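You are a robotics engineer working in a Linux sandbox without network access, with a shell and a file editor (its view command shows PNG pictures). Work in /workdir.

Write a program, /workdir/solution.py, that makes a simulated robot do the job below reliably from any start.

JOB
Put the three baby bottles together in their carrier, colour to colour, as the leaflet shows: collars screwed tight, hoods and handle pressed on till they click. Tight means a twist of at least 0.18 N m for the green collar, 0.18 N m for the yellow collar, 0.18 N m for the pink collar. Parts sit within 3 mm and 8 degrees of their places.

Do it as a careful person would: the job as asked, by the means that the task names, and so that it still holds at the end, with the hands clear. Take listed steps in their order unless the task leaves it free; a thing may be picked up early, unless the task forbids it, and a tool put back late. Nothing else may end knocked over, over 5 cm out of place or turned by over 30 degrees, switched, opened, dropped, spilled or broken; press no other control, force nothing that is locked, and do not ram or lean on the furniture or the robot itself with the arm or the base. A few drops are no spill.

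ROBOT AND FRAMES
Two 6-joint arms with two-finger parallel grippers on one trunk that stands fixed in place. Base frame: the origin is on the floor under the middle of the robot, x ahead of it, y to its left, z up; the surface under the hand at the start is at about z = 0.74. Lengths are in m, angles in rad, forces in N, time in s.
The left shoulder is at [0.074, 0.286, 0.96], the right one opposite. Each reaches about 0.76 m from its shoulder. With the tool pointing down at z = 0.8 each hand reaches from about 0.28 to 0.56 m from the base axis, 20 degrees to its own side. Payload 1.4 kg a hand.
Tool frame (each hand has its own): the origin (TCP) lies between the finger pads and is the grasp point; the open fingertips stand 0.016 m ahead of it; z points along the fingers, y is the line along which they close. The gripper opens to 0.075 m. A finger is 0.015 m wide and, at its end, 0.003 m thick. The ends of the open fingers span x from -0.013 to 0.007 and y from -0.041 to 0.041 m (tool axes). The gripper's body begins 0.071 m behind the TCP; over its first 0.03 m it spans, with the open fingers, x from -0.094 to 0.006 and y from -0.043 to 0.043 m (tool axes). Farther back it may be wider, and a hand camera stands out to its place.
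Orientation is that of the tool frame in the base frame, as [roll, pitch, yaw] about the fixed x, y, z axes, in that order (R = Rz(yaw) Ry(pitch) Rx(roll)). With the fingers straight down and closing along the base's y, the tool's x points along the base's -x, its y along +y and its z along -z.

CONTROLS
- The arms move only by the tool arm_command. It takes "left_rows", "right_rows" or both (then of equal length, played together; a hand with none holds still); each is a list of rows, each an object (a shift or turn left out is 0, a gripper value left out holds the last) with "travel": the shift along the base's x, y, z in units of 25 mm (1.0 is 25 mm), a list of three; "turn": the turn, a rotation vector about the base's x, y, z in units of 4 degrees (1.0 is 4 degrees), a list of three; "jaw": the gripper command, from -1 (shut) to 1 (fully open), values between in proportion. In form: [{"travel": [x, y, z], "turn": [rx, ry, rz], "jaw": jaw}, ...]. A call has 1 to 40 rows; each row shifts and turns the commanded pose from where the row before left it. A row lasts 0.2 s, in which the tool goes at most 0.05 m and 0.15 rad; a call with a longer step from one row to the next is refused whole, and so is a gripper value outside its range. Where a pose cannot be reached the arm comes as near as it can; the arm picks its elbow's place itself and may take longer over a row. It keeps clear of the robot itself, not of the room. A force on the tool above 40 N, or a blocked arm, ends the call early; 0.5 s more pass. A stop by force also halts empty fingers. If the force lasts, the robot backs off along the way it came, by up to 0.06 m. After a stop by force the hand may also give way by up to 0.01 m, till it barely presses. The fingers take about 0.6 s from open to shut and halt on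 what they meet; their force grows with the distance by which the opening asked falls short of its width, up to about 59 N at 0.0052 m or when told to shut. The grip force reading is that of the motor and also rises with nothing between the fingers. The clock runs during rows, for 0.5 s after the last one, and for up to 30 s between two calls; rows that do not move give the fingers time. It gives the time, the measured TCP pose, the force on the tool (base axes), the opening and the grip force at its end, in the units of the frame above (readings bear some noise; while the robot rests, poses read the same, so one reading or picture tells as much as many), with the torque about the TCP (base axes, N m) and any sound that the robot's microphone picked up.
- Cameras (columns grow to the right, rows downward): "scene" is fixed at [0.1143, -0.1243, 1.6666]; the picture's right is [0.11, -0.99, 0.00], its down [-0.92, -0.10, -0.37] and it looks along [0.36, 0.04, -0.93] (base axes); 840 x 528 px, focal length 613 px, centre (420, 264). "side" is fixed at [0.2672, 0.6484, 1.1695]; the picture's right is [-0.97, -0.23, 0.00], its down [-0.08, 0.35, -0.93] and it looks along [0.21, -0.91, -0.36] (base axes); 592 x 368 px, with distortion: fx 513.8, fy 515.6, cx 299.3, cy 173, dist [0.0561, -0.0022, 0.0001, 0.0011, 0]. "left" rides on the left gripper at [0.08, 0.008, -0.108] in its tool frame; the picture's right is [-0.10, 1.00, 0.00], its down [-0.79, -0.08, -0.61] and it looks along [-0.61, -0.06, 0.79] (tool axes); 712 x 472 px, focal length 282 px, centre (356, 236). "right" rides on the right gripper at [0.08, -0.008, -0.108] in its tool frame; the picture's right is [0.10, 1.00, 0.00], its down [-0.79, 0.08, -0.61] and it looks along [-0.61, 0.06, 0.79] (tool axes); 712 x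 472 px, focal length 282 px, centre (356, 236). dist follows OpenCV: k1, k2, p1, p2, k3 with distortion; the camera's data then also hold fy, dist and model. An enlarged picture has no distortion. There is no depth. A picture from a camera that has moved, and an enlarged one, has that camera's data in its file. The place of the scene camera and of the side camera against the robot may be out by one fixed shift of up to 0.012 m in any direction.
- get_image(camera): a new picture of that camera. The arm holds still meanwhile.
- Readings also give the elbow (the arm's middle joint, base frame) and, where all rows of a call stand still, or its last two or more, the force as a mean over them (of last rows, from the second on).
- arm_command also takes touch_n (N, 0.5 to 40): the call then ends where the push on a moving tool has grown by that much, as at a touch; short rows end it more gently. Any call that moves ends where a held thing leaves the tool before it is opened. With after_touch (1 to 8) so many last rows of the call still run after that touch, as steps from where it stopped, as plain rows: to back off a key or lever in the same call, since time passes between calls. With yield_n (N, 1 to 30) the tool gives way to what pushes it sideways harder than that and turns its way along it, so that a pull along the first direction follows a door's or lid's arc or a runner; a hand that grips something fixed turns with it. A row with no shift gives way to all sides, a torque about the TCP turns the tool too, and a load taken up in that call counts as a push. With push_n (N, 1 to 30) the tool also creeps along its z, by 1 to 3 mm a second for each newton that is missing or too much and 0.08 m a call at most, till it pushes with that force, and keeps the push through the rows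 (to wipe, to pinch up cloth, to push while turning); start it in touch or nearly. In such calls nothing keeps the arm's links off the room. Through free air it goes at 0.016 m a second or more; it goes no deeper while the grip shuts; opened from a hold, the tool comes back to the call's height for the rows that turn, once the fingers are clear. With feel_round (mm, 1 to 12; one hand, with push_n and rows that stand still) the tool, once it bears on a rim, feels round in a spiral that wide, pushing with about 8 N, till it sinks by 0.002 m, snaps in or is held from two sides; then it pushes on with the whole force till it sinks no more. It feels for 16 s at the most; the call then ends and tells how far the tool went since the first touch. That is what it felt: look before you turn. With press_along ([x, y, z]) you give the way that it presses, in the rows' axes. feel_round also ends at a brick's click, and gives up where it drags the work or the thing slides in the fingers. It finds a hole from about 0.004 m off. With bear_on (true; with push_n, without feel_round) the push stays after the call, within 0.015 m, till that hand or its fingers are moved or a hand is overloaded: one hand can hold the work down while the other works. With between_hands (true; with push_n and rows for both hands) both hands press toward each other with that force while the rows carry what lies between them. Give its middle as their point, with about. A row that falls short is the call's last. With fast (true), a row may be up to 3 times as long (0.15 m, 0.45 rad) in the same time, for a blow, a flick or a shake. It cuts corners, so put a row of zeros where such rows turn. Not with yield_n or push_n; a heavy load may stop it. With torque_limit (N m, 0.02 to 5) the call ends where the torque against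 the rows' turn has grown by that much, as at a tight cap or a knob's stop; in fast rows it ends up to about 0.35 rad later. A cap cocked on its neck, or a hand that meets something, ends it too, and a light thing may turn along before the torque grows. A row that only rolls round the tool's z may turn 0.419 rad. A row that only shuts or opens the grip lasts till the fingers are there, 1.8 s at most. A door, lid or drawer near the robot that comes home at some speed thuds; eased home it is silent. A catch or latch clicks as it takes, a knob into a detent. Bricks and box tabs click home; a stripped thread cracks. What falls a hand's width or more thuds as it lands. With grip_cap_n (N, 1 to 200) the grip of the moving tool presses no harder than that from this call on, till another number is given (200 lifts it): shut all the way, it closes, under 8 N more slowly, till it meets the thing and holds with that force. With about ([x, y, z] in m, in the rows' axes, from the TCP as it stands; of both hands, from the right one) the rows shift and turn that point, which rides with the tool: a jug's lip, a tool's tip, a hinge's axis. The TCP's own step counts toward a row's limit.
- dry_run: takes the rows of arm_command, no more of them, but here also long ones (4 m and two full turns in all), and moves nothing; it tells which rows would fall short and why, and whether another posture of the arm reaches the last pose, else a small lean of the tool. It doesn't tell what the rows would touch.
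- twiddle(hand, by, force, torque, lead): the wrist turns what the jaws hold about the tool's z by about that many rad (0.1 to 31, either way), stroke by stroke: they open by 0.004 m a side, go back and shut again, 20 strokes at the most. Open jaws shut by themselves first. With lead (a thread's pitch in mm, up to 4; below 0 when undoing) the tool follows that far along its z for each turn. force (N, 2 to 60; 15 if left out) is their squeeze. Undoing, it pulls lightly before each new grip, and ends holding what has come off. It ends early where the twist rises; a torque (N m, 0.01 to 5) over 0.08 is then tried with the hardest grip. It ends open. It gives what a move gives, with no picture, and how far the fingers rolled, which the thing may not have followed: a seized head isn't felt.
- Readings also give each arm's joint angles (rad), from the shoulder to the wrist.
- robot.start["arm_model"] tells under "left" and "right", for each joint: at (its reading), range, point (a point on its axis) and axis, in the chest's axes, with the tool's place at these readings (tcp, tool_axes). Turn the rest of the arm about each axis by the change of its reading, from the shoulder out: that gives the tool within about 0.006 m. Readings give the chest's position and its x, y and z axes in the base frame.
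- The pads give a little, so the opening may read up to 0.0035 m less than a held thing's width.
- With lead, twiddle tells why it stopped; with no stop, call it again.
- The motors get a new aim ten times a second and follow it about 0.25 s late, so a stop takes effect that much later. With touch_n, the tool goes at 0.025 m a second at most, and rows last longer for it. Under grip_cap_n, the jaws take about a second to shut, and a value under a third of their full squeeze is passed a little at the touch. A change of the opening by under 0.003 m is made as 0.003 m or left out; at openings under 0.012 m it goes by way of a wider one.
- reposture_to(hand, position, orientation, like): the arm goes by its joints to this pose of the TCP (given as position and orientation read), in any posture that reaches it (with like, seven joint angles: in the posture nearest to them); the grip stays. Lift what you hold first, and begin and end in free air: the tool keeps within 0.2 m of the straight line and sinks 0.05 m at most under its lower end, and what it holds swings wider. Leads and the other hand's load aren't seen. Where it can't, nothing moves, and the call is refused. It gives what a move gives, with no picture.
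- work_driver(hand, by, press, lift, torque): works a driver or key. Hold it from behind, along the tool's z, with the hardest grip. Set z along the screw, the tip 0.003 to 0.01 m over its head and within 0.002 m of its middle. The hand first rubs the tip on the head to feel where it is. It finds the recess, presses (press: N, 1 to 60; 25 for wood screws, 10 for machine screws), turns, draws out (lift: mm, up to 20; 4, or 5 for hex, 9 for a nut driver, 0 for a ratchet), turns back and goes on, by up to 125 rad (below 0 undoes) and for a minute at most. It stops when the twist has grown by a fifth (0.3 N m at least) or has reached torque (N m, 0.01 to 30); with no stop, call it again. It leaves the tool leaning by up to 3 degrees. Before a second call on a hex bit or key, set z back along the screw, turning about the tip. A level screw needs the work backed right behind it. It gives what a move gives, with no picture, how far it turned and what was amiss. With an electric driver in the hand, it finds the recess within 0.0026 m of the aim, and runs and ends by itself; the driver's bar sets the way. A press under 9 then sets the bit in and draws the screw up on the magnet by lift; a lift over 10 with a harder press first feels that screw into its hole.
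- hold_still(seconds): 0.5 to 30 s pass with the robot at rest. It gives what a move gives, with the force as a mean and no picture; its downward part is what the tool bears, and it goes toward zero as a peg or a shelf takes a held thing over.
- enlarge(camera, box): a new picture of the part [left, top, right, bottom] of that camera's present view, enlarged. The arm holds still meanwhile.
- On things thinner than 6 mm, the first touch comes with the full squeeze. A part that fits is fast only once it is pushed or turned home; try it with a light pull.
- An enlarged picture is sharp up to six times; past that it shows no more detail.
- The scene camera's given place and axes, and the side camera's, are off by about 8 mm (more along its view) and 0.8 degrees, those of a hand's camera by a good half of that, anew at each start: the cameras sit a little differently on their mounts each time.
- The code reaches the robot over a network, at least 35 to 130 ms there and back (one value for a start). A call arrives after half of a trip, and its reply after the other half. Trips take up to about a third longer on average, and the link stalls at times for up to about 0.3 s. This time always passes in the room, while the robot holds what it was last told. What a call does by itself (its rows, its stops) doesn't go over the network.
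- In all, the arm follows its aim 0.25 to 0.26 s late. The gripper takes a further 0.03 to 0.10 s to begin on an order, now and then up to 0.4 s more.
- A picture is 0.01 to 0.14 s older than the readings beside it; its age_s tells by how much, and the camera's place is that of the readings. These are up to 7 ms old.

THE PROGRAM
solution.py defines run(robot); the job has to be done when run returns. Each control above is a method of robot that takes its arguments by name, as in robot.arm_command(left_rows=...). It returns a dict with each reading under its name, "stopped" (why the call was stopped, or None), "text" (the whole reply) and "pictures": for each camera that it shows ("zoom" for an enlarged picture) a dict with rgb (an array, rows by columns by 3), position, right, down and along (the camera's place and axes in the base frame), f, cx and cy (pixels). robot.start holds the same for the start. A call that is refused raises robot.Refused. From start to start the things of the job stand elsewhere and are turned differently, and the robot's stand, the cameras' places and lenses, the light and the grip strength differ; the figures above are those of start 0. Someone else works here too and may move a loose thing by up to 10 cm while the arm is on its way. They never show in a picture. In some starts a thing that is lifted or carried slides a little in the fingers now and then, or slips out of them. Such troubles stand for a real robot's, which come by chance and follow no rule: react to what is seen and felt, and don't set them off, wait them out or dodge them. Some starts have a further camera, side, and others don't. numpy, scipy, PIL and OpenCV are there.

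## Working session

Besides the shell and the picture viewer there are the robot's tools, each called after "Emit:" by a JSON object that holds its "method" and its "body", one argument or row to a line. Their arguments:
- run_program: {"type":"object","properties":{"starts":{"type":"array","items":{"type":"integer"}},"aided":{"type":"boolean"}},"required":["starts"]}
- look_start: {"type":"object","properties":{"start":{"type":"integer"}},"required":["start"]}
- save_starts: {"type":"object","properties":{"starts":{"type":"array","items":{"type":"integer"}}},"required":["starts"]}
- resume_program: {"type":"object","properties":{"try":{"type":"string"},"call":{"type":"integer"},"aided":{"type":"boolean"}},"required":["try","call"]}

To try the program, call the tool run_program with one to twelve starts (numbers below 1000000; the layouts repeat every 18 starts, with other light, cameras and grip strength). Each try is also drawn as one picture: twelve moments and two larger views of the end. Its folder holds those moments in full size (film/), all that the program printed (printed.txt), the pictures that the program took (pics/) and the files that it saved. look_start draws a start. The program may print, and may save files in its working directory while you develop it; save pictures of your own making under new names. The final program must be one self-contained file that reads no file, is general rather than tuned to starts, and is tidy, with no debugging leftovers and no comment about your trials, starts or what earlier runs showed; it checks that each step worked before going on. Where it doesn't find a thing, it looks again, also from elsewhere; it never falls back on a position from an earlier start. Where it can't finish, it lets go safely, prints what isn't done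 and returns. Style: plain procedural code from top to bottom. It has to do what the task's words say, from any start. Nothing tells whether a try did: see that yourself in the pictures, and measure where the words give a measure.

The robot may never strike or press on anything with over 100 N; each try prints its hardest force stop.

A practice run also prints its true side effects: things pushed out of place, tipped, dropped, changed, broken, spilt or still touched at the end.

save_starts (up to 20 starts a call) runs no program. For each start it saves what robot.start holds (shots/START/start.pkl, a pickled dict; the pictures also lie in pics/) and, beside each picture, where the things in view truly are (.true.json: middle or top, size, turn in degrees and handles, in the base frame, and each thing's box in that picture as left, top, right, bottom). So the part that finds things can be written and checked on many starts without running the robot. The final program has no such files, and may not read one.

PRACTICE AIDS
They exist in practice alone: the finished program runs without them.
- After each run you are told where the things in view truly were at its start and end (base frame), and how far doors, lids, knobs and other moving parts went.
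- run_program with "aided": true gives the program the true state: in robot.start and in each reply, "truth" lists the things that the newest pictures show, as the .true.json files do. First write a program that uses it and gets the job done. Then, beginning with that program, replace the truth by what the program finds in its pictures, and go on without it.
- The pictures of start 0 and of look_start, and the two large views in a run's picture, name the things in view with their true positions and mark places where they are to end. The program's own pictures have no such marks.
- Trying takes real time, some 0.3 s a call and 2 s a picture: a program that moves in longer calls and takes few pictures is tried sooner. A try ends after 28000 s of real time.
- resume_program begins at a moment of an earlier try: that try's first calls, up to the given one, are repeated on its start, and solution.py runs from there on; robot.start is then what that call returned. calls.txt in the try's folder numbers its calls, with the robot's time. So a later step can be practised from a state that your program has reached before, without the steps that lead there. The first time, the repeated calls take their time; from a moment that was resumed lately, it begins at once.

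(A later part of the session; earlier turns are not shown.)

```bash
cd /workdir; cat src/c_estimate.py src/d_motion.py
```

```text
from b_shapes import *
# ---------------------------------------------------------------- the running estimate
# One Kalman filter holds the errors of both arms, of the cameras' mounts and of every part's pose.

JITTER = np.array([4, 3, 3, 4, 4, 4]) * 1e-3
ARM_ERRORS = np.r_[0.015, 0.012, 0.015, 0.08, 0.035, 0.09,   # joint offsets
                   0, 0.001, 0.002, 0.006, 0.012, 0,         # sag for each N m of load
                   JITTER,                                   # play, which changes as a joint moves
                   0.03, 0.006, 0.006, 0.008, 0.01, 0]       # place and lean of the arm's base
USUAL_SAG = np.array([0, 0, 0, 0.011, 0.025, 0])
MOUNT_ERRORS = {'scene': [0.008, 0.008, 0.014, 0.012, 0.012, 0.012], 'left': [0.004, 0.004, 0.006, 0.005, 0.005, 0.005]}
MOUNT_ERRORS['right'] = MOUNT_ERRORS['left']

# a finger in mm: tool x, distance from its inner face, tool z
FINGER_OUTSIDE = np.array([(6.5, 0, 16.5), (6.5, 2.7, 16.5), (6.5, 7.5, -10.4), (6.5, 20.8, -42)]) * MM
FINGER_INSIDE = np.array([(-4.6, 0, 16), (-13, 0, 8), (-26, 0.5, -8), (-40, 1.9, -20)]) * MM
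# its cross-sections: tool z, x of the back edge, thickness
FINGER_SLICES = np.array([(16.5, -5, 2.7), (8, -13, 4.3), (-10.4, -29, 7.5), (-48, -80, 23.5), (-62, -94, 23.5)]) * MM


def new_slot(sigmas):
    """Adds unknowns to the estimate and gives their place in it."""
    size, count = len(job['x']), len(sigmas)
    job['x'], job['P'] = np.pad(job['x'], (0, count)), np.pad(job['P'], (0, count))
    job['P'][size:, size:] = np.diag(np.square(sigmas))
    return slice(size, size + count)


def camera_pose(picture):
    axes = np.array([picture['right'], picture['down'], picture['along']]).T
    return pose(picture['position'], Rotation.from_matrix(axes).as_matrix())


def start_estimate():
    job.update(x=np.zeros(0), P=np.zeros((0, 0)), parts=[], mount={})
    job['arm slot'] = {hand: new_slot(ARM_ERRORS) for hand in HANDS}
    job['mount slot'] = {camera: new_slot(sigmas) for camera, sigmas in MOUNT_ERRORS.items()}
    for hand in HANDS:
        job['x'][job['arm slot'][hand]][6:12] = USUAL_SAG
        ahead = pose(arm_base(hand) + [0.33, 0, -0.06], leaning(0, 0))   # here the errors all but cancel at the fingertips
        T, J = hand_frame(hand, ahead)
        measure((adjoint(pose(-T[:3, 3])) @ J)[:3], (ahead - T)[:3, 3], [0.003] * 3)
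    for camera in MOUNT_ERRORS:
        picture = job['robot'].get_image(camera=camera)['pictures'][camera]
        carrier = read_pose(camera) if camera in HANDS else np.eye(4)
        job['mount'][camera] = {'T': inverse(carrier) @ camera_pose(picture), 'f': picture['f'], 'white': white_of(picture['rgb']),
                                'centre': np.array([picture['cx'], picture['cy']]), 'size': np.array(picture['rgb'].shape[1::-1])}


def hand_frame(hand, reading=None):
    """The true tool pose for a reading, and how it depends on the unknowns. With no hand, the base frame."""
    J = np.zeros((6, len(job['x'])))
    if hand not in HANDS:
        return np.eye(4), J
    reading = read_pose(hand) if reading is None else reading
    arm, slot = posture(hand, reading), job['arm slot'][hand]
    joints = np.c_[np.eye(6), np.diag(gravity_load(arm)), np.eye(6)]
    base = adjoint(pose(arm_base(hand)))
    errors = job['x'][slot]
    J[:, slot] = np.c_[joint_twists(arm).T @ joints, base]
    return screw(base @ errors[18:]) @ turned_by(arm, joints @ errors[:18], reading), J


def tool_pose(hand):
    return hand_frame(hand)[0]


def joints_for(hand, poses):
    """What the joints read when the tool truly has one or many poses, and how far that is from the arm's limits."""
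    errors = job['x'][job['arm slot'][hand]]
    arm = true = posture(hand, inverse(screw(adjoint(pose(arm_base(hand))) @ errors[18:])) @ poses)
    for _ in range(2):
        angles = true['angles'] - errors[:6] - errors[6:12] * gravity_load(arm) - errors[12:18]
        arm = posture(hand, tool_at(hand, angles))
    return angles, np.minimum(0.15 * np.minimum(angles - JOINT_LOW - 0.03, JOINT_HIGH - angles - 0.03).min(-1), true['stretch'])


def reading_for(hand, T):
    return within_limits(hand, joints_for(hand, T)[0])


def reach_slack(hand, poses):
    return joints_for(hand, poses)[1]


def all_frames():
    return {holder: hand_frame(holder) for holder in HANDS + (None,)}


def riding(frame, local, slot):
    """Pose and dependence on the unknowns of something that rides on a frame."""
    T, J = frame[0] @ local @ screw(job['x'][slot]), frame[1].copy()
    J[:, slot] += adjoint(T)
    return T, J


def part_frame(part, frames=None):
    return riding(frames[part['holder']] if frames else hand_frame(part['holder']), part['local'], part['slot'])


def part_pose(part):
    return part_frame(part)[0]


def camera_frame(camera, frames=None):
    frame = frames[camera if camera in HANDS else None] if frames else hand_frame(camera)
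    return riding(frame, job['mount'][camera]['T'], job['mount slot'][camera])


def add_part(kind, colour, T, sigmas, holder=None):
    """A new part; its pieces are (shape, colour, foot in the part's frame)."""
    if kind == 'carrier':
        pieces = [('ring', tint, foot) for tint, foot in RING_AT.items()] + [('peg', 'white', PEG_AT)]
    else:
        pieces = [(kind, 'pale ' + colour if kind in ('bottle', 'hood') else colour, np.zeros(3))] if kind in SHAPES else []
    return {'slot': new_slot(sigmas), 'kind': kind, 'colour': colour, 'name': f'{colour} {kind}', 'pieces': pieces,
            'holder': holder, 'local': T, 'loose': True, 'seen': 0, 'fit': 0.0, 'guesses': [], 'balks': []}


def riders(part):
    """The parts that go along when this one moves."""
    return [other for other in job['parts'] if part['kind'] == 'carrier' and not other['loose']]


def loosen(part, sigmas, pivot=np.zeros(3)):
    """Allows for the part having shifted along its own axes, and turned about them round a pivot."""
    change = np.zeros((len(job['x']), 6))
    change[part['slot']] = adjoint(pose(pivot)) * sigmas
    for rider in riders(part):
        change[rider['slot']] = adjoint(inverse(part_pose(rider)) @ part_pose(part)) @ change[part['slot']]
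    job['P'] += change @ change.T


def put_at(part, T, sigmas):
    """Forgets what was known of a part's pose and takes it to be at T."""
    slot = part['slot']
    job['x'][slot] = job['P'][slot] = job['P'][:, slot] = 0
    part.update(holder=None, local=T)
    loosen(part, sigmas)


def pass_to(part, holder):
    """From now on the part rides on this hand or, with None, stays where it is."""
    T, J = part_frame(part)
    carrier, carrier_J = hand_frame(holder)
    change = np.eye(len(job['x']))
    change[part['slot']] = adjoint(inverse(T)) @ (J - carrier_J)
    job['P'] = change @ job['P'] @ change.T
    job['x'][part['slot']] = 0
    part.update(holder=holder, local=inverse(carrier) @ T)


def measure(J, miss, sigmas):
    """Takes in that J times the unknowns' errors equals miss."""
    gain = np.linalg.solve(J @ job['P'] @ J.T + np.diag(np.square(sigmas)), J @ job['P']).T
    job['x'] = job['x'] + gain @ miss
    job['P'] = job['P'] - gain @ J @ job['P']
    job['P'] = (job['P'] + job['P'].T) / 2


def stands_at(part, height):
    """Takes in that a part stands upright with its foot at this height."""
    T, J = part_frame(part)
    measure((adjoint(pose(-T[:3, 3])) @ J)[2:5], np.r_[height - T[2, 3], np.cross(T[:3, 2], UP)[:2]], [0.2 * MM, 0.002, 0.002])


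def joints_moved(hand, angles):
    """Forgets the play of each joint as far as it has turned."""
    kept = np.exp(-np.sqrt(abs(angles) / 0.3))
    index = job['arm slot'][hand].start + 12 + np.arange(6)
    job['x'][index] *= kept
    job['P'][index] *= kept[:, None]
    job['P'][:, index] *= kept
    job['P'][index, index] += JITTER ** 2 * (1 - kept ** 2)


# ---------------------------------------------------------------- fitting the estimate to a picture

def slab_corners(i):
    return np.array([(x, y, z) for z, back, thick in FINGER_SLICES[i:i + 2] for x in (back, 6.5 * MM) for y in (0, thick)])


FINGER_HULLS = [ConvexHull(slab_corners(i)).equations for i in range(len(FINGER_SLICES) - 1)]
PALM_HULL = ConvexHull([(x, y, z) for x in (-0.094, 0.009) for y in (-0.048, 0.048) for z in (-0.056, -0.1)]).equations


def hull_covers(hull, points, eye):
    at_eye, at_point = hull[:, :3] @ eye + hull[:, 3] - 0.6 * MM, points @ hull[:, :3].T + hull[:, 3] - 0.6 * MM
    crossing = at_eye / np.where(abs(at_eye - at_point) < 1e-9, 1e-9, at_eye - at_point)
    enter = np.where(at_eye > 0, np.where(at_point > 0, 2, crossing), 0).max(1)
    return enter < np.where((at_eye <= 0) & (at_point > 0), crossing, 1).min(1)


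def hands_cover(frames, points, eye):
    """Which points the grippers hide from the eye."""
    hidden = np.zeros(len(points), bool)
    for hand in HANDS:
        local = apply(inverse(frames[hand][0]), np.r_[[eye], points])
        hidden |= hull_covers(PALM_HULL, local[1:], local[0])
        for sign in (-1, 1):
            finger = local * [1, sign, 1] - [0, opening(hand) / 2, 0]
            for hull in FINGER_HULLS:
                hidden |= hull_covers(hull, finger[1:], finger[0])
    return hidden


def finger_outline(hand):
    rows = []
    for sign in (-1, 1):
        for corners, outward, counts in ((FINGER_OUTSIDE, [0, sign, 1], (3, 14, 16)), (FINGER_INSIDE, [-0.3, -sign, 0], (4, 8, 6))):
            corners = (corners + [0, opening(hand) / 2, 0]) * [1, sign, 1]
            for start, end, count in zip(corners, corners[1:], counts):
                points = np.linspace(start, end, count + 2)[1:-1]
                rows.append(np.c_[points, np.tile(np.r_[unit(end - start), outward], (count, 1))])
    rows = np.concatenate(rows)
    return {'points': rows[:, :3], 'along': rows[:, 3:6], 'outward': rows[:, 6:], 'bore': np.zeros(len(rows), bool)}


def moved(edge, T):
    return dict(edge, points=apply(T, edge['points']), along=edge['along'] @ T[:3, :3].T, outward=edge['outward'] @ T[:3, :3].T)


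def solids(frames):
    """Every piece of every part as (part, shape, colour, foot, axis)."""
    found = []
    for part in job['parts']:
        T = part_frame(part, frames)[0]
        found += [(part, SHAPES[shape], colour, apply(T, foot), T[:3, 2]) for shape, colour, foot in part['pieces']]
    return found


def visible_edges(view, part, frames, pieces, border=2):
    """The outlines of a part's pieces that the camera should see, as (colour, outline in the part's frame)."""
    if part['kind'] == 'fingers':
        return [('black', finger_outline(part['holder']))]
    T, eye = part_frame(part, frames)[0], view['T'][:3, 3]
    edges = []
    for name, colour, foot in part['pieces']:
        shape, foot, axis = SHAPES[name], apply(T, foot), T[:3, 2]
        middle = foot + axis * shape['height'] / 2
        pixel, depth = project(view, middle)
        size = np.hypot(shape['radius'], shape['height'] / 2)
        if not in_picture(view, pixel, depth, border - 1.5 * view['f'] * size / max(depth, 0.02)):
            continue
        edge = outline(shape, foot, axis, eye, max(0.8 * MM, 3 * depth / view['f']))
        if part['holder'] and name in SOFT_WIDTHS and len(part['pieces']) == 1:
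            across = frames[part['holder']][0][:3, 1]
            squash = max(0, 1 - opening(part['holder']) / SOFT_WIDTHS[name])
            edge['points'] -= squash * np.outer((edge['points'] - foot) @ across, across)
        edge = only(edge, in_picture(view, *project(view, edge['points']), border))
        for _, other, _, other_foot, other_axis in pieces:
            off = other_foot + other_axis * other['height'] / 2 - middle
            close = np.linalg.norm(np.cross(off, unit(eye - middle))) < size + np.hypot(other['radius'], other['height'] / 2)
            if close and len(edge['points']) and not (other is shape and np.allclose(other_foot, foot)):
                edge = only(edge, ~covers(other, other_foot, other_axis, edge['points'], eye, 0.2 * MM))
        edge = only(edge, ~hands_cover(frames, edge['points'], eye))
        if len(edge['points']) >= 4:
            edges.append((colour, moved(edge, inverse(T))))
    return edges


def colour_map(view, colour):
    if colour not in view:
        view[colour] = likeness(view['rgb'], colour)
    return view[colour]


def refresh(views):
    """Brings the pictures' camera poses up to date with the estimate, and gives the hands' frames."""
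    frames = all_frames()
    for view in views:
        view['T'], view['J'] = camera_frame(view['camera'], frames)
    return frames


def rough_fit(view, parts):
    """Shifts the parts' outlines over the picture, as far as their places are in doubt, till they cover their colours."""
    frames = refresh([view])
    pieces = solids(frames)
    edges = [visible_edges(view, part, frames, pieces, -20) for part in parts]
    shown = [(part, edge) for part, edge in zip(parts, edges) if edge]
    for group in [[pair for pair in shown if pair[0]['holder'] is None]] + [[pair] for pair in shown]:
        outlines, slopes = [], []
        for part, edge in group:
            T, J = part_frame(part, frames)
            outlines += [(colour, moved(each, T)) for colour, each in edge]
            middle = outlines[-1][1]['points'].mean(0)
            slopes.append(misfit(view, np.array([middle, middle]), {'normals': np.eye(2), 'goal': 0})[1] @ (J - view['J']))
        if not group:
            continue
        slope = np.mean(slopes, axis=0)
        doubt = slope @ job['P'] @ slope.T
        radius = min(3.5 * np.sqrt(np.linalg.eigvalsh(doubt)[1]), 150)
        if radius < 10:
            continue
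        grid = np.linspace(-radius, radius, 31)
        shifts, depth = np.stack(np.meshgrid(grid, grid), -1).reshape(-1, 2), max(2, radius / 15)
        score, count = np.zeros(len(shifts)), 0
        for colour, edge in outlines:
            pixels, normals = (values[::2, None] for values in edge_normals(view, edge))
            inside, outside = (sample(colour_map(view, colour), pixels + sign * depth * normals + shifts) for sign in (-1, 1))
            score, count = score + (inside * (1 - outside)).sum(0), count + len(pixels)
        score = score / count - 0.012 * (shifts @ np.linalg.inv(doubt + 4 * np.eye(2)) * shifts).sum(1)
        if score.max() > 0.25 and count >= 10:
            measure(slope, shifts[score.argmax()], [1 + depth] * 2)
            frames = refresh([view])


def model_error(view, T):
    """How far one picture can mislead about a part's pose, as a twist's covariance."""
    ray = T[:3, 3] - view['T'][:3, 3]
    distance, ray = np.linalg.norm(ray), unit(ray)
    error = np.diag([(0.1 * MM + 0.15 * distance / view['f']) ** 2] * 3 + [0.004 ** 2] * 3)
    error[:3, :3] += np.outer(ray, ray) * (0.005 * distance) ** 2
    A = adjoint(pose(T[:3, 3]))
    return A @ error @ A.T


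def sights_of(views, parts):
    """Each part in each picture that should show it."""
    frames = refresh(views)
    pieces = solids(frames)
    return [{'view': view, 'part': part} for view in views for part in parts if visible_edges(view, part, frames, pieces)]


def fine_fit(sights, x0, reaches):
    """Draws the outlines onto the pictures' edges. Gives the new covariance and counts the points that are seen and that fit."""
    P, size = job['P'], 6 * len(sights)
    views, slack = list({id(sight['view']): sight['view'] for sight in sights}.values()), np.zeros(size)
    frames = refresh(views)
    for number, reach in enumerate(reaches):
        pieces = solids(frames)
        for i, sight in enumerate(sights):
            if number % 2 == 0:
                sight['edges'] = visible_edges(sight['view'], sight['part'], frames, pieces)
            T = screw(slack[6 * i:6 * i + 6]) @ part_frame(sight['part'], frames)[0]
            sight['matches'] = [dict(match_edges(sight['view'], moved(edge, T), colour, reach), points=edge['points'])
                                for colour, edge in sight['edges']]
        for spread in reach * np.array([0.5, 0.3, 0.2]):
            M, H, S, pull = np.zeros((size, len(x0))), np.zeros((size, size)), np.zeros((size, size)), np.zeros(size)
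            for i, sight in enumerate(sights):
                view, block, (T, J) = sight['view'], slice(6 * i, 6 * i + 6), part_frame(sight['part'], frames)
                M[block], S[block, block] = J - view['J'], model_error(view, T)
                tolerance = 1 + 0.2 * MM * view['f'] / np.linalg.norm(T[:3, 3] - view['T'][:3, 3])
                scale = max(spread, 0.6 * tolerance)
                sight['seen'] = sight['good'] = 0
                for match in sight['matches']:
                    miss, slope = misfit(view, apply(screw(slack[block]) @ T, match['points']), match)
                    weight = match['weight'] / (1 + (miss / scale) ** 2) ** 2 / (2 * scale) ** 2
                    H[block, block] += slope.T @ (slope * weight[:, None])
                    pull[block] += slope.T @ (weight * miss)
                    sight['seen'] += len(miss)
                    edges, tinted = (((abs(miss) < tolerance) & (match['weight'] > least)).sum() for least in (0.3, 0.38))
                    sight['good'] += min(edges, 2 * tinted)
            system = np.eye(size) + H @ (M @ P @ M.T + S)
            share = np.linalg.solve(system, pull + H @ (M @ (job['x'] - x0) + slack))
            job['x'], slack = x0 + P @ M.T @ share, S @ share
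            frames = refresh(views)
    P = P - P @ M.T @ np.linalg.solve(system, H @ M @ P)
    return (P + P.T) / 2


def tally(part, sights):
    """Notes how many points of a part's outline the pictures should show, and what share of them they do."""
    seen, good = (sum(sight[count] for sight in sights if sight['part'] is part) for count in ('seen', 'good'))
    part.update(seen=seen, fit=good / max(seen, 1))
    part['per'] = [(sight['view']['camera'], round(sight['good'] / max(sight['seen'], 1), 2), sight['seen']) for sight in sights if sight['part'] is part]  # DEV


def observe(views, parts, reaches=None):
    """Updates the estimate from pictures of one moment; what doesn't fit is left out. With reaches, only near by, in pixels."""
    x0, P0 = job['x'].copy(), job['P']
    if reaches is None:
        for view in views:
            rough_fit(view, parts)
        reaches = (16, 10, 6, 4, 3)
    job['P'] = P0
    sights = used = sights_of(views, parts)
    while used:
        P = fine_fit(used, x0, reaches)
        fitting = [sight for sight in used if sight['good'] > 0.5 * sight['seen'] and sight['seen'] >= 12]
        if len(fitting) == len(used):
            job['P'] = P
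            break
        used, reaches = fitting, (4,)
    else:
        job['x'] = x0
    for part in parts:
        tally(part, sights)


def refit(views, part, mover, sigmas, pivot):
    """Seeks a part that may have shifted with the mover, and tipped about a pivot, from many leans. Keeps a clearly better fit."""
    best = (part['fit'], part['seen'], job['x'], job['P'].copy())
    least, sights = max(part['fit'] + 0.1, 0.6), sights_of(views, [part])
    loosen(mover, sigmas, pivot)
    x0, P0 = job['x'], job['P']
    leans = [(1, angle) for angle in range(0, 360, 90)] + [(2, angle) for angle in range(0, 360, 45)] if sigmas[3] > 0.05 else []
    for size, angle in [(0, 0)] + leans if sights else []:
        job['x'], job['P'] = x0.copy(), P0
        job['x'][part['slot']] += adjoint(pose(pivot))[:, 3:] @ (size * sigmas[3] * level(angle * DEG))
        for view in views:
            rough_fit(view, [part])
        job['P'] = P0
        P = fine_fit(sights, x0, (24, 16, 10, 6, 4, 3))
        tally(part, sights)
        if part['fit'] > max(best[0], least) and part['seen'] >= 30:
            best = (part['fit'], part['seen'], job['x'], P)
        if best[0] > 0.85:
            break
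    part['fit'], part['seen'], job['x'], job['P'] = best


def listen(reply):
    job['clicks'] += any(sound in str(reply.get('heard')) for sound in ('click', 'snap'))
    return reply


def take_picture(camera, box=None):
    """A picture, or an enlarged part of it."""
    if box is None:
        picture = listen(job['robot'].get_image(camera=camera))['pictures'][camera]
    else:
        picture = listen(job['robot'].enlarge(camera=camera, box=np.ravel(box).tolist()))['pictures']['zoom']
    white = job['mount'][camera]['white']
    return {'camera': camera, 'T': camera_frame(camera)[0], 'f': picture['f'], 'centre': np.array([picture['cx'], picture['cy']]) - 0.5,
            'rgb': np.minimum(picture['rgb'] / (255 * white), 1 / white.max()).astype(np.float32)}


def close_up(camera, middle, reach):
    """A picture that shows all within reach of a point, as large as it can."""
    mount = job['mount'][camera]
    pixel, depth = project(dict(mount, T=camera_frame(camera)[0]), middle)
    half = mount['size'] / 2 * np.clip(2 * mount['f'] * reach / max(depth, 0.02) / mount['size'][1], 1 / 6, 1)
    centre = np.clip(pixel, half, mount['size'] - half)
    return take_picture(camera, [centre - half, centre + half])


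def sharp_picture(camera):
    """The camera's whole view, put together from four enlarged quarters."""
    width, height = job['mount'][camera]['size'] / 2
    tiles = [[take_picture(camera, [x, y, x + width, y + height]) for x in (0, width)] for y in (0, height)]
    return dict(tiles[0][0], rgb=np.vstack([np.hstack([tile['rgb'] for tile in row]) for row in tiles]))
from c_estimate import *
# ---------------------------------------------------------------- moving a hand

STIFFNESS = np.array([80.0, 80, 80, 10, 10, 10])       # N m for each radian that a joint trails its command
STICTION = np.array([3, 13, 8, 8, 7, 6]) * 1e-3        # how far it trails before it moves


def trail(hand):
    """By how much each joint trails its command."""
    return posture(hand, job['aim'][hand])['angles'] - posture(hand, read_pose(hand))['angles']


def set_trail(hand, angles):
    """The arm doesn't tell its command; from now on it is taken to lie this far from the joints' readings."""
    job['aim'][hand] = tool_at(hand, posture(hand, read_pose(hand))['angles'] + angles)


def take_reply(reply):
    """Keeps the estimate and the commanded poses in step with what a call has done."""
    before = {hand: posture(hand, read_pose(hand))['angles'] for hand in HANDS}
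    job['reply'] = listen(reply)
    for hand in HANDS:
        joints_moved(hand, posture(hand, read_pose(hand))['angles'] - before[hand])
    if reply['stopped'] or 'heard' in reply or 'short' in reply['text']: dev('REPLY', reply['stopped'], reply.get('heard'), [l[:150] for l in reply['text'].splitlines() if 'short' in l])  # DEV
    if reply['stopped']:
        job['aim'] = {hand: read_pose(hand) for hand in HANDS}
        job['bearing'] = {hand: np.zeros(6) for hand in HANDS}
    return reply['stopped']


def rows_through(hand, aims):
    """Rows that take the command through these poses, in the whole steps that the arm counts in."""
    rows = []
    for aim in aims:
        for goal in line(job['aim'][hand], aim, 0.0495, 0.148):
            T = job['aim'][hand]
            shift, turn = np.round(goal[:3, 3] - T[:3, 3], 4), np.round(rotvec(goal[:3, :3] @ T[:3, :3].T), 3)
            job['aim'][hand] = pose(T[:3, 3] + shift, rot(turn) @ T[:3, :3])
            rows.append({'travel': (shift / 0.025).tolist(), 'turn': (turn / (4 * DEG)).tolist()})
    return rows


def command(hand, aims, jaw=None, **options):
    """Sends the hand's command through these poses. Gives why it was stopped, or None."""
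    rows = rows_through(hand, aims)
    if jaw is not None:
        rows[0]['jaw'] = jaw
    for first in range(0, len(rows), 40):
        if take_reply(job['robot'].arm_command(**{hand + '_rows': rows[first:first + 40]}, **options)):
            break
    return job['reply']['stopped']


def move(hand, goals, step=0.03, push=None, **options):
    """Goes through true tool poses in straight lines, leading each joint by as much as it will trail.
    With push, a twist's counterpart (force, torque about the origin), the hand bears on what it meets."""
    path = [read_pose(hand)]
    for goal in goals:
        path += list(line(path[-1], reading_for(hand, goal), step, min(0.135, 4 * step)))
    arms = [posture(hand, T) for T in path]
    lead = np.clip(trail(hand) - job['bearing'][hand], -STICTION, STICTION)
    aims = []
    for before, arm in zip(arms, arms[1:]):
        turn = arm['angles'] - before['angles']
        lead = np.clip(lead + np.sign(turn) * np.maximum(abs(turn) - 0.0008, 0) * STICTION / 0.004, -STICTION, STICTION)
        bearing = np.zeros(6) if push is None else joint_twists(arm) @ push / STIFFNESS
        aims.append(within_limits(hand, arm['angles'] + lead + bearing))
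    job['bearing'][hand] = bearing
    stopped = command(hand, aims, **options)
    if push is None:
        set_trail(hand, np.clip(trail(hand), -STICTION, STICTION))
    return stopped


def pressing(point, force, torque=0.0):
    """A push straight down through a point, with a torque about the upright."""
    return np.r_[-force * UP, np.cross(point, -force * UP) + torque * UP]


def press(hand, point, force):
    """Bears straight down through a point that the hand touches, for a moment, and lets up again."""
    aim, arm = job['aim'][hand], posture(hand, read_pose(hand))
    give = 1 / STIFFNESS + job['x'][job['arm slot'][hand]][6:12]
    bearing = np.outer([0.25, 0.5, 0.75, 1, 1, 0.75, 0.5, 0.25, 0], give * (joint_twists(arm) @ pressing(point, force)))
    if command(hand, within_limits(hand, arm['angles'] + bearing + np.clip(trail(hand) + bearing, -STICTION, STICTION))):
        command(hand, [aim])
    dev('  press', force, (read_pose(hand) - tool_at(hand, arm['angles']))[:3, 3] * 1e3, job['clicks'], arm['angles'])  # DEV


def distance_to(hand, goal):
    return np.linalg.norm((goal - tool_pose(hand))[:3, 3] * [1, 1, 0.7])


def turn_to(hand, goal):
    return np.linalg.norm(rotvec(goal[:3, :3] @ tool_pose(hand)[:3, :3].T))


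def settle(hand, goal, tolerance, tries=3):
    """Corrects the tool's place in free air till it is within tolerance of the goal."""
    for _ in range(tries):
        if distance_to(hand, goal) > tolerance or turn_to(hand, goal) > 0.02:
            move(hand, [goal], 0.01)


def jaw_for(width):
    return float(np.clip(width / 0.0375 - 1, -1, 1))


def set_jaws(hand, width, **options):
    return command(hand, [job['aim'][hand]], jaw_for(width), **options)


def start_job(robot):
    job.update(robot=robot, reply=robot.start, clicks=0)
    job['aim'] = {hand: read_pose(hand) for hand in HANDS}
    job['bearing'] = {hand: np.zeros(6) for hand in HANDS}
    start_estimate()


def creep(hand, goal):
    """Comes down onto the goal with the four big joints all sliding, which is how they stop most evenly."""
    arm = posture(hand, read_pose(hand))
    way = np.sign(posture(hand, raised(read_pose(hand), 0.01))['angles'] - arm['angles'])
    back = np.r_[1, way[1:4], 0, 0] * [0.006, 0.018, 0.02, 0.02, 0, 0]
    want = posture(hand, reading_for(hand, goal))['angles']  # DEV
    move(hand, [turned_by(arm, back, goal), turned_by(arm, back / 3, goal), turned_by(arm, back / 6, goal), goal], 0.003)
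    dev('  creep', hand, np.round(want, 2).tolist(), 'miss', np.round((posture(hand, read_pose(hand))['angles'] - want) * 1e3, 1).tolist(), 'trail', np.round(trail(hand) * 1e3, 1).tolist(), quiet=True)  # DEV
    set_trail(hand, trail(hand) - 0.4 * abs(np.sign(back)) * (trail(hand) + np.sign(back) * STICTION))


def come_onto(hand, goal):
    """Goes the last bit down to the goal."""
    settle(hand, goal, 0.001, 1)
    for _ in range(4):
        if distance_to(hand, goal) > 0.0018 or turn_to(hand, goal) > 0.045:
            creep(hand, goal)


def home_in(hand, goal, point):
    """Brings a point of the tool to where it lies at the goal, with nudges of the joints that move most finely."""
    creeps = 0
    for _ in range(9):
        T = tool_pose(hand)
        miss = apply(goal, point) - apply(T, point)
        aside = np.linalg.norm(miss[:2])
        dev('  home', miss * 1e3, quiet=True)  # DEV
        far = abs(miss[2]) > 0.0016 or aside > 0.0028 or turn_to(hand, goal) > 0.045
        if far and creeps < 4:
            creep(hand, raised(goal, 0.0008))
            creeps += 1
        elif not far and aside > 0.0004:
            arm = posture(hand, read_pose(hand))
            slopes = np.cross(arm['axes'], apply(T, point) - arm['points'])[:, :2]
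            joints = [0 if abs(miss[:2] @ unit(slopes[0])) > 0.0009 else 5, 3]
            turn = np.zeros(6)
            turn[joints] = np.clip(0.8 * np.linalg.lstsq(slopes[joints].T, miss[:2])[0], -0.015, 0.015)
            command(hand, [within_limits(hand, posture(hand, job['aim'][hand])['angles'] + turn)])
        else:
            return
```

```bash
cd /workdir; cat src/e_room.py src/f_find.py
```

```text
from d_motion import *
# ---------------------------------------------------------------- room for the hands

AMPLE = 0.05                                     # no gap needs to be wider
PLATE_HALF = np.array([0.115, 0.0525, PLATE])
WORK_HALF_WIDTH = 0.6


def block(xs, ys, zs):
    return np.array(list(itertools.product(xs, ys, zs))) * MM


def skin(corners, spacing):
    """Points spread over the skin of a convex body."""
    points = []
    for a, b, c in corners[ConvexHull(corners).simplices]:
        count = int(2 * max(np.linalg.norm([a - b, b - c, c - a], axis=1)) / spacing) + 1
        points += [a + (b - a) * i / count + (c - a) * j / count for i in range(count + 1) for j in range(count + 1 - i)]
    points = np.r_[corners, points]
    return points[np.union1d(np.unique(np.floor(points / spacing), axis=0, return_index=True)[1], np.arange(len(corners)))]


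FINGER = np.concatenate([skin(slab_corners(i), spacing * MM) for i, spacing in enumerate((6, 9, 14, 18))])
BODY = np.concatenate([skin(block((-94, 7), (-46, 46), (-66, -101)), 20 * MM),      # palm
                       skin(block((-76, -12), (-32, 32), (-101, -140)), 30 * MM),   # motor
                       skin(block((-96, 8), (-48, 48), (-140, -215)), 34 * MM),     # wrist
                       skin(block((-12, 72), (-12, 12), (-116, -132)), 20 * MM),    # camera's stalk
                       skin(block((70, 106), (-23, 23), (-101, -137)), 16 * MM)])   # camera


def hand_points(width):
    finger = FINGER + [0, width / 2, 0]
    return np.r_[BODY, finger, finger * [1, -1, 1]]


def part_points(part):
    """Points over a part's skin, in its own frame."""
    circle = np.array([level(angle) for angle in np.arange(0, 360, 30) * DEG] + [np.zeros(3)])
    points = []
    for name, _, foot in part['pieces']:
        shape = SHAPES[name]
        for i in np.linspace(0, len(shape['radii']) - 1, int(shape['height'] / 0.008) + 2).astype(int):
            points.append(foot + shape['radii'][i] * circle + shape['heights'][i] * UP)
    if part['kind'] == 'carrier':
        points.append(block((-1, 1), (-1, 1), (0, 1)) / MM * PLATE_HALF)
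    return np.concatenate(points)


def body_of(hand, width=None):
    """Points over a hand and what it holds, in the tool's frame."""
    loads = [apply(inverse(tool_pose(hand)) @ part_pose(part), part_points(part)) for part in job['parts'] if part['holder'] == hand]
    return np.concatenate([hand_points(opening(hand) if width is None else width)] + loads)


def forearm_points(hand, poses):
    joints = posture(hand, poses)['points']
    spine = np.r_[np.linspace(joints[:, 2], joints[:, 3], 7), joints[None, :, 4]].transpose(1, 0, 2)
    return (spine[:, :, None] + 0.05 * np.r_[np.eye(3), -np.eye(3)]).reshape(len(poses), -1, 3)


def room_for(hand, leave_out=(), alone=False, later=False):
    """What stands in a hand's way: alone, as if the other arm had gone; later, as if the carrier were full."""
    standing = [part for part in job['parts'] if part['holder'] is None and part not in leave_out]
    pieces = [piece for piece in solids(all_frames()) if piece[0] in standing]
    if later:
        pieces += [(part, SHAPES[kind], colour, foot + ON_BOTTLE.get(kind, 0) * UP, UP)
                   for part, shape, colour, foot, _ in pieces if shape is SHAPES['ring'] for kind in ('bottle', 'hood')]
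    T = tool_pose(OTHER[hand])
    arm = np.r_[apply(T, body_of(OTHER[hand])), forearm_points(OTHER[hand], T[None])[0]]
    return {'hand': hand, 'pieces': pieces, 'arm': None if alone else cKDTree(arm),
            'plates': [inverse(part_pose(part)) for part in standing if part['kind'] == 'carrier']}


def gap_to_parts(room, points):
    """How far each point is from the parts."""
    flat = points.reshape(-1, 3)
    gap = np.full(len(flat), AMPLE)
    low = np.flatnonzero(flat[:, 2] < TABLE + 0.24)
    x, y, z = flat[low].T.copy()
    for _, shape, _, foot, axis in room['pieces']:
        middle = foot + axis * shape['height'] / 2
        size = abs(axis) * shape['height'] / 2 + shape['radius'] * np.sqrt(1.001 - axis ** 2) + AMPLE
        near = low[(abs(x - middle[0]) < size[0]) & (abs(y - middle[1]) < size[1]) & (z < middle[2] + size[2])]
        height = (flat[near] - foot) @ axis
        aside = np.linalg.norm(flat[near] - foot - np.outer(height, axis), axis=1) - np.interp(height, shape['heights'], shape['bulk'])
        gap[near] = np.minimum(gap[near], np.maximum(aside, abs(height - shape['height'] / 2) - shape['height'] / 2))
    for plate in room['plates']:
        near = low[z < TABLE + AMPLE]
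        gap[near] = np.minimum(gap[near], (abs(apply(plate, flat[near])) - PLATE_HALF).max(1))
    return gap.reshape(points.shape[:-1])


def survey_poses(room, poses, body):
    """For each tool pose: its gap to the parts and the other arm, and how much of it is low down beyond the kit's patch."""
    points = spread(poses, body)
    gap = gap_to_parts(room, points).min(1)
    trunk_front = 0.1 + 0.062 * ramp(points[..., 2], 1.04, 0.96)
    gap = np.min([gap, (points[..., 0] - trunk_front).min(1), WORK_HALF_WIDTH - abs(points[..., 1]).max(1),
                  points[:, :len(BODY), 2].min(1) - TABLE], axis=0)
    if room['arm']:
        own = np.concatenate([points[:, ::3], forearm_points(room['hand'], poses)], 1)
        gap = np.minimum(gap, room['arm'].query(own, distance_upper_bound=AMPLE + 0.025)[0].min(1) - 0.025)
    outside = (points[:, ::2, :2] @ job['patch'][:, :2].T + job['patch'][:, 2]).max(-1)
    return gap, (ramp(outside, 0.005, 0.04) * ramp(points[:, ::2, 2] - TABLE, 0.26, 0.03) ** 2).mean(1)


def mark_patch():
    """Notes the patch of table that the kit covers; beyond it other things stand."""
    points = np.concatenate([apply(part_pose(part), part_points(part))[::7, :2] for part in job['parts']]).astype(np.float32)
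    job['patch'] = ConvexHull(cv2.approxPolyDP(cv2.convexHull(points * 1000), 5, True)[:, 0] * MM).equations
from e_room import *
# ---------------------------------------------------------------- finding parts in a picture

TABLE_AREA = np.array([(0.17, -0.48), (0.8, 0.48)])


def rest_poses(part, slope):
    """The poses in which a part's axis leans by this slope and its lowest point is at height 0."""
    R, count = rot([0, slope, 0]), 1 + int((16 + SHAPES[part['kind']]['height'] / 0.005) * np.sin(slope))
    return [pose(-(part_points(part) @ R[2]).min() * UP, rot(UP * 2 * np.pi * i / count) @ R) for i in range(count)]


def tinted_spots(view, tint, radius, height, area):
    """The points at a height over an area that have some of the tint round them in the picture."""
    if ('near', tint) not in view:
        view['near', tint] = cv2.resize(colour_map(view, tint), None, fx=0.25, fy=0.25, interpolation=cv2.INTER_AREA)
    spots = np.stack(np.meshgrid(*(np.arange(low, high, 2.5 * MM) for low, high in area.T), [height]), -1)[:, :, 0]
    pixels, depth = project(view, spots)
    around = pixels[:, :, None] + (0.8 * radius * view['f'] / np.maximum(depth, 0.02))[..., None, None] * np.r_[[[0, 0]], np.eye(2), -np.eye(2)]
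    return spots[in_picture(view, pixels, depth) & (sample(view['near', tint], around / 4).mean(-1) > 0.12)]


def outline_scores(view, tint, edge, shifts):
    """How well an outline bounds the tint when it is shifted by each of these."""
    scale = view['f'] / project(view, edge['points'][0])[1]
    normals = edge_normals(view, edge)[1] * max(1.5, 2 * MM * scale)
    spots = project(view, edge['points'] + shifts[:, None])[0]
    inside, outside = (sample(colour_map(view, tint), spots + sign * normals) for sign in (-1, 1))
    contrast = np.linalg.norm(sample(view['rgb'], spots - normals) - sample(view['rgb'], spots + normals), axis=2)
    border = np.where(edge['bore'], 1, 1 - (0.2 if tint == 'white' else 0.7) * outside)
    return (inside * border * ramp(contrast, 0.02, 0.1)).mean(1)


def scan(view, kind, tint, rests, area):
    """Slides the outline of a shape, resting in ways that are equally high, over an area. Gives the best places as (score, pose)."""
    shape, found = SHAPES[kind], []
    spots = tinted_spots(view, tint, shape['radius'], TABLE + apply(rests[0], UP * shape['height'] / 2)[2], area)
    cells = np.floor(spots / 0.07) @ [1, 100, 0]
    for cell, rest in itertools.product(np.unique(cells), rests):
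        half = rest[:3, 2] * shape['height'] / 2
        feet = spots[cells == cell] - half
        if shape['height'] > 0.1:
            feet = feet[sample(view['near', tint], project(view, feet[:, None] + np.outer((0.3, 0.6, 1.4), half))[0] / 4).mean(1) > 0.25]
        if len(feet):
            centre = feet.mean(0)
            edge = outline(shape, centre, rest[:3, 2], view['T'][:3, 3], (shape['radius'] + shape['height'] / 3) / 8)
            feet = feet[np.argsort(-outline_scores(view, tint, only(edge, slice(0, None, 4)), feet - centre))[:30]]
            scores = outline_scores(view, tint, edge, feet - centre)
            found.append((scores.max(), pose(feet[scores.argmax()], rest[:3, :3])))
    return sorted((each for each in found if each[0] > 0.3), key=lambda each: -each[0])


def middle_of(part, T=None):
    return apply(part_pose(part) if T is None else T, UP * SHAPES[part['pieces'][0][0]]['height'] / 2)


def overlaps(part, T):
    """Whether a part at T would stand where another one is."""
    middle = middle_of(part, T)
    for other, shape, _, foot, axis in solids(all_frames()) if part['kind'] != 'carrier' else []:
        along = np.clip((middle - foot) @ axis, 0, shape['height'])
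        if other is not part and np.linalg.norm(middle - foot - along * axis) < 0.6 * shape['radius'] + 0.6 * SHAPES[part['pieces'][0][0]]['radius']:
            return True
    return False


def tint_share(view, part):
    """How much of the part's expected area has its tint."""
    T, shares = part_pose(part), []
    frames = all_frames()
    for tint, edge in visible_edges(view, part, frames, solids(frames)):
        pixels, normals = edge_normals(view, moved(edge, T))
        shares += list(sample(colour_map(view, tint), (pixels - 2 * normals)[:, None])[:, 0])
    return np.mean(shares) if shares else 0.0


def shows(part):
    """Whether the last picture bore the part out."""
    return part['fit'] > 0.5 and part['seen'] >= 12


def try_place(view, part, T, fallen, reaches=None, keep=True):
    """How well a part at about T fits the picture; 0 if it doesn't. If it has fallen, height and lean may be off too."""
    x, P, local = job['x'].copy(), job['P'].copy(), part['local']
    put_at(part, T, np.zeros(6))
    upright = adjoint(inverse(T) @ pose(middle_of(part, T)))
    doubt = [0.015, 0.015, 0.006, 0.15, 0.15, 0.15] if fallen else [0.04, 0.04, 0.0003, 0.003, 0.003, 0.2]
    job['P'][part['slot'], part['slot']] = upright @ np.diag(np.square(doubt)) @ upright.T
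    job['parts'].append(part)
    observe([view], [part], reaches)
    fit = part['fit'] * (part['fit'] > (0.62 if part['colour'] == 'white' else 0.73) and part['seen'] >= 20 and tint_share(view, part) > 0.45)
    if not (fit and keep):
        job['parts'].pop()
        job.update(x=x, P=P)
        part.update(local=local, fit=0.0)
    return fit


def carrier_places(view):
    """Poses of the carrier that two of its rings suggest."""
    rings = {tint: scan(view, 'ring', tint, [pose(UP * PLATE)], TABLE_AREA)[:3] for tint in COLOURS}
    found = []
    for first, second in (('green', 'pink'), ('green', 'yellow'), ('yellow', 'pink')):
        for (score_a, A), (score_b, B) in itertools.product(rings[first], rings[second]):
            span = B[:3, 3] - A[:3, 3]
            if abs(np.linalg.norm(span) / np.linalg.norm(RING_AT[second] - RING_AT[first]) - 1) < 0.1:
                R = rot(UP * np.arctan2(span[1], span[0]))
                found.append(((score_a + score_b) / 2, pose((A + B)[:3, 3] / 2 - R @ (RING_AT[first] + RING_AT[second]) / 2, R)))
    return sorted(found, key=lambda place: -place[0])


def missing():
    return [part for part in job['kit'] if part not in job['parts']]


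def carried_over(T, middle, before, after):
    """Where a resting part lies that the camera saw at T, now that the camera's own place is known better."""
    eye, ray = after[:3, 3], after[:3, :3] @ before[:3, :3].T @ (middle - before[:3, 3])
    return pose(eye + ray * (middle[2] - eye[2]) / ray[2] - middle) @ T


def places_for(view, part, fallen, area):
    """Where the picture suggests that a part rests, best first, as (score, pose)."""
    if part['kind'] == 'carrier':
        return carrier_places(view)
    places = []
    for slope in np.arange(0, 181 if fallen else 1, 15) * DEG:
        places += scan(view, *part['pieces'][0][:2], rest_poses(part, slope), area)
    mistaken = [spot for name, spot in job['mistaken'] if name == part['name']]
    places = sorted(places, key=lambda place: -place[0])[:200]
    return [(score, T) for score, T in places if all(np.linalg.norm(middle_of(part, T) - spot) > 0.025 for spot in mistaken)]


def find(view, wanted, least=0.5, fallen=False, area=TABLE_AREA):
    """Seeks parts whose places aren't known; with fallen, in any way that they can lie or lean."""
    view['T'] = before = camera_frame(view['camera'])[0]
    offers, reaches = [], (12, 8, 5, 3) if fallen else (5, 3)
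    for part in {part['name']: part for part in wanted}.values():
        places = (place for place in places_for(view, part, fallen, area) if place[0] > least and not overlaps(part, place[1]))
        for score, T in itertools.islice(places, 16):
            offers.append((try_place(view, part, T, fallen, reaches, keep=False) if fallen else score, part['name'], T))
    for score, name, T in sorted(offers, key=lambda offer: -offer[0]):
        part = next((part for part in wanted if part['name'] == name and part not in job['parts']), None)
        if part and score:
            T = carried_over(T, middle_of(part, T), before, camera_frame(view['camera'])[0])
            if not overlaps(part, T):
                try_place(view, part, T, fallen, reaches)
                dev('tried', name, score, T[:3, 3], T[2, 2], part in job['parts'], quiet=True)  # DEV


def review(view):
    """Follows loose parts that aren't where the picture should show them. True if any has moved."""
    any_moved = False
    for part in [part for part in job['parts'] if part['loose'] and not part['holder'] and part['seen'] >= 20 and part['fit'] < 0.45]:
        before = part_pose(part)
        job['parts'].remove(part)
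        find(view, [part], 0.6, area=before[:2, 3] + np.array([[-0.13], [0.13]]))
        if part not in job['parts']:
            job['parts'].append(part)
        elif np.linalg.norm((part_pose(part) - before)[:3, 3]) > 0.004:
            dev('MOVED', part['name'], before[:3, 3], part_pose(part)[:3, 3], view=view)  # DEV
            any_moved = True
            for rider in riders(part):
                put_at(rider, part_pose(part) @ inverse(before) @ part_pose(rider), [0.003, 0.003, 0.0003, 0.003, 0.003, 0])
    return any_moved


def look(cameras, middle=None, reach=None):
    views = [take_picture(camera) if middle is None else close_up(camera, middle, reach) for camera in cameras]
    dev(keep=views)  # DEV
    observe(views, job['parts'])
    for view in views: dev(view=view, quiet=True)  # DEV
    return views


def pivot_of(part):
    """The point of its axis about which a part may tip: between the fingers, or else its foot."""
    return apply(inverse(part_pose(part)), tool_pose(part['holder'])[:3, 3]) * UP if part['holder'] else np.zeros(3)


def ways_off(part):
    """What may have moved if a part doesn't fit a picture, and by how much, from little to much."""
    if part['kind'] != 'carrier' and (part['holder'] or part['loose']):
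        return [(part, [0.004, 0.004, 0.004, 0.18, 0.18, 0])]
    slides = [(the('carrier'), [slide, slide, 0, 0, 0, 7 * slide]) for slide in (0.001, 0.007, 0.02)]
    return slides if part['kind'] == 'carrier' else [(part, [0.0015, 0.0015, 0, 0.01, 0.01, 0])] + slides[1:]


def look_at(parts, cameras, middle=None, reach=None):
    """Looks with the cameras, and follows parts that have shifted a little. True if each of the parts was made out."""
    views = look(cameras, middle, reach)
    for part in parts:
        for mover, sigmas in ways_off(part):
            if part['seen'] >= 30 and part['fit'] < 0.68:
                refit(views, part, mover, sigmas, pivot_of(part))
                for view in views: dev('  refit', part['name'], part['fit'], view=view, quiet=True)  # DEV
    return all(shows(part) for part in parts)


def list_kit():
    kinds = [('carrier', 'white'), ('handle', 'white')] + [('vent', 'blue'), ('teat', 'amber')] * 3
    kinds += itertools.product(('bottle', 'collar', 'hood'), COLOURS)
    job['kit'] = [add_part(kind, colour, np.eye(4), np.zeros(6)) for kind, colour in kinds]
    job.update(patch=np.array([[0.0, 0.0, 1.0]]), mistaken=[], tight=set())


def the(kind, colour=None):
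    return next(part for part in job['kit'] if part['kind'] == kind and colour in (None, part['colour']))
```

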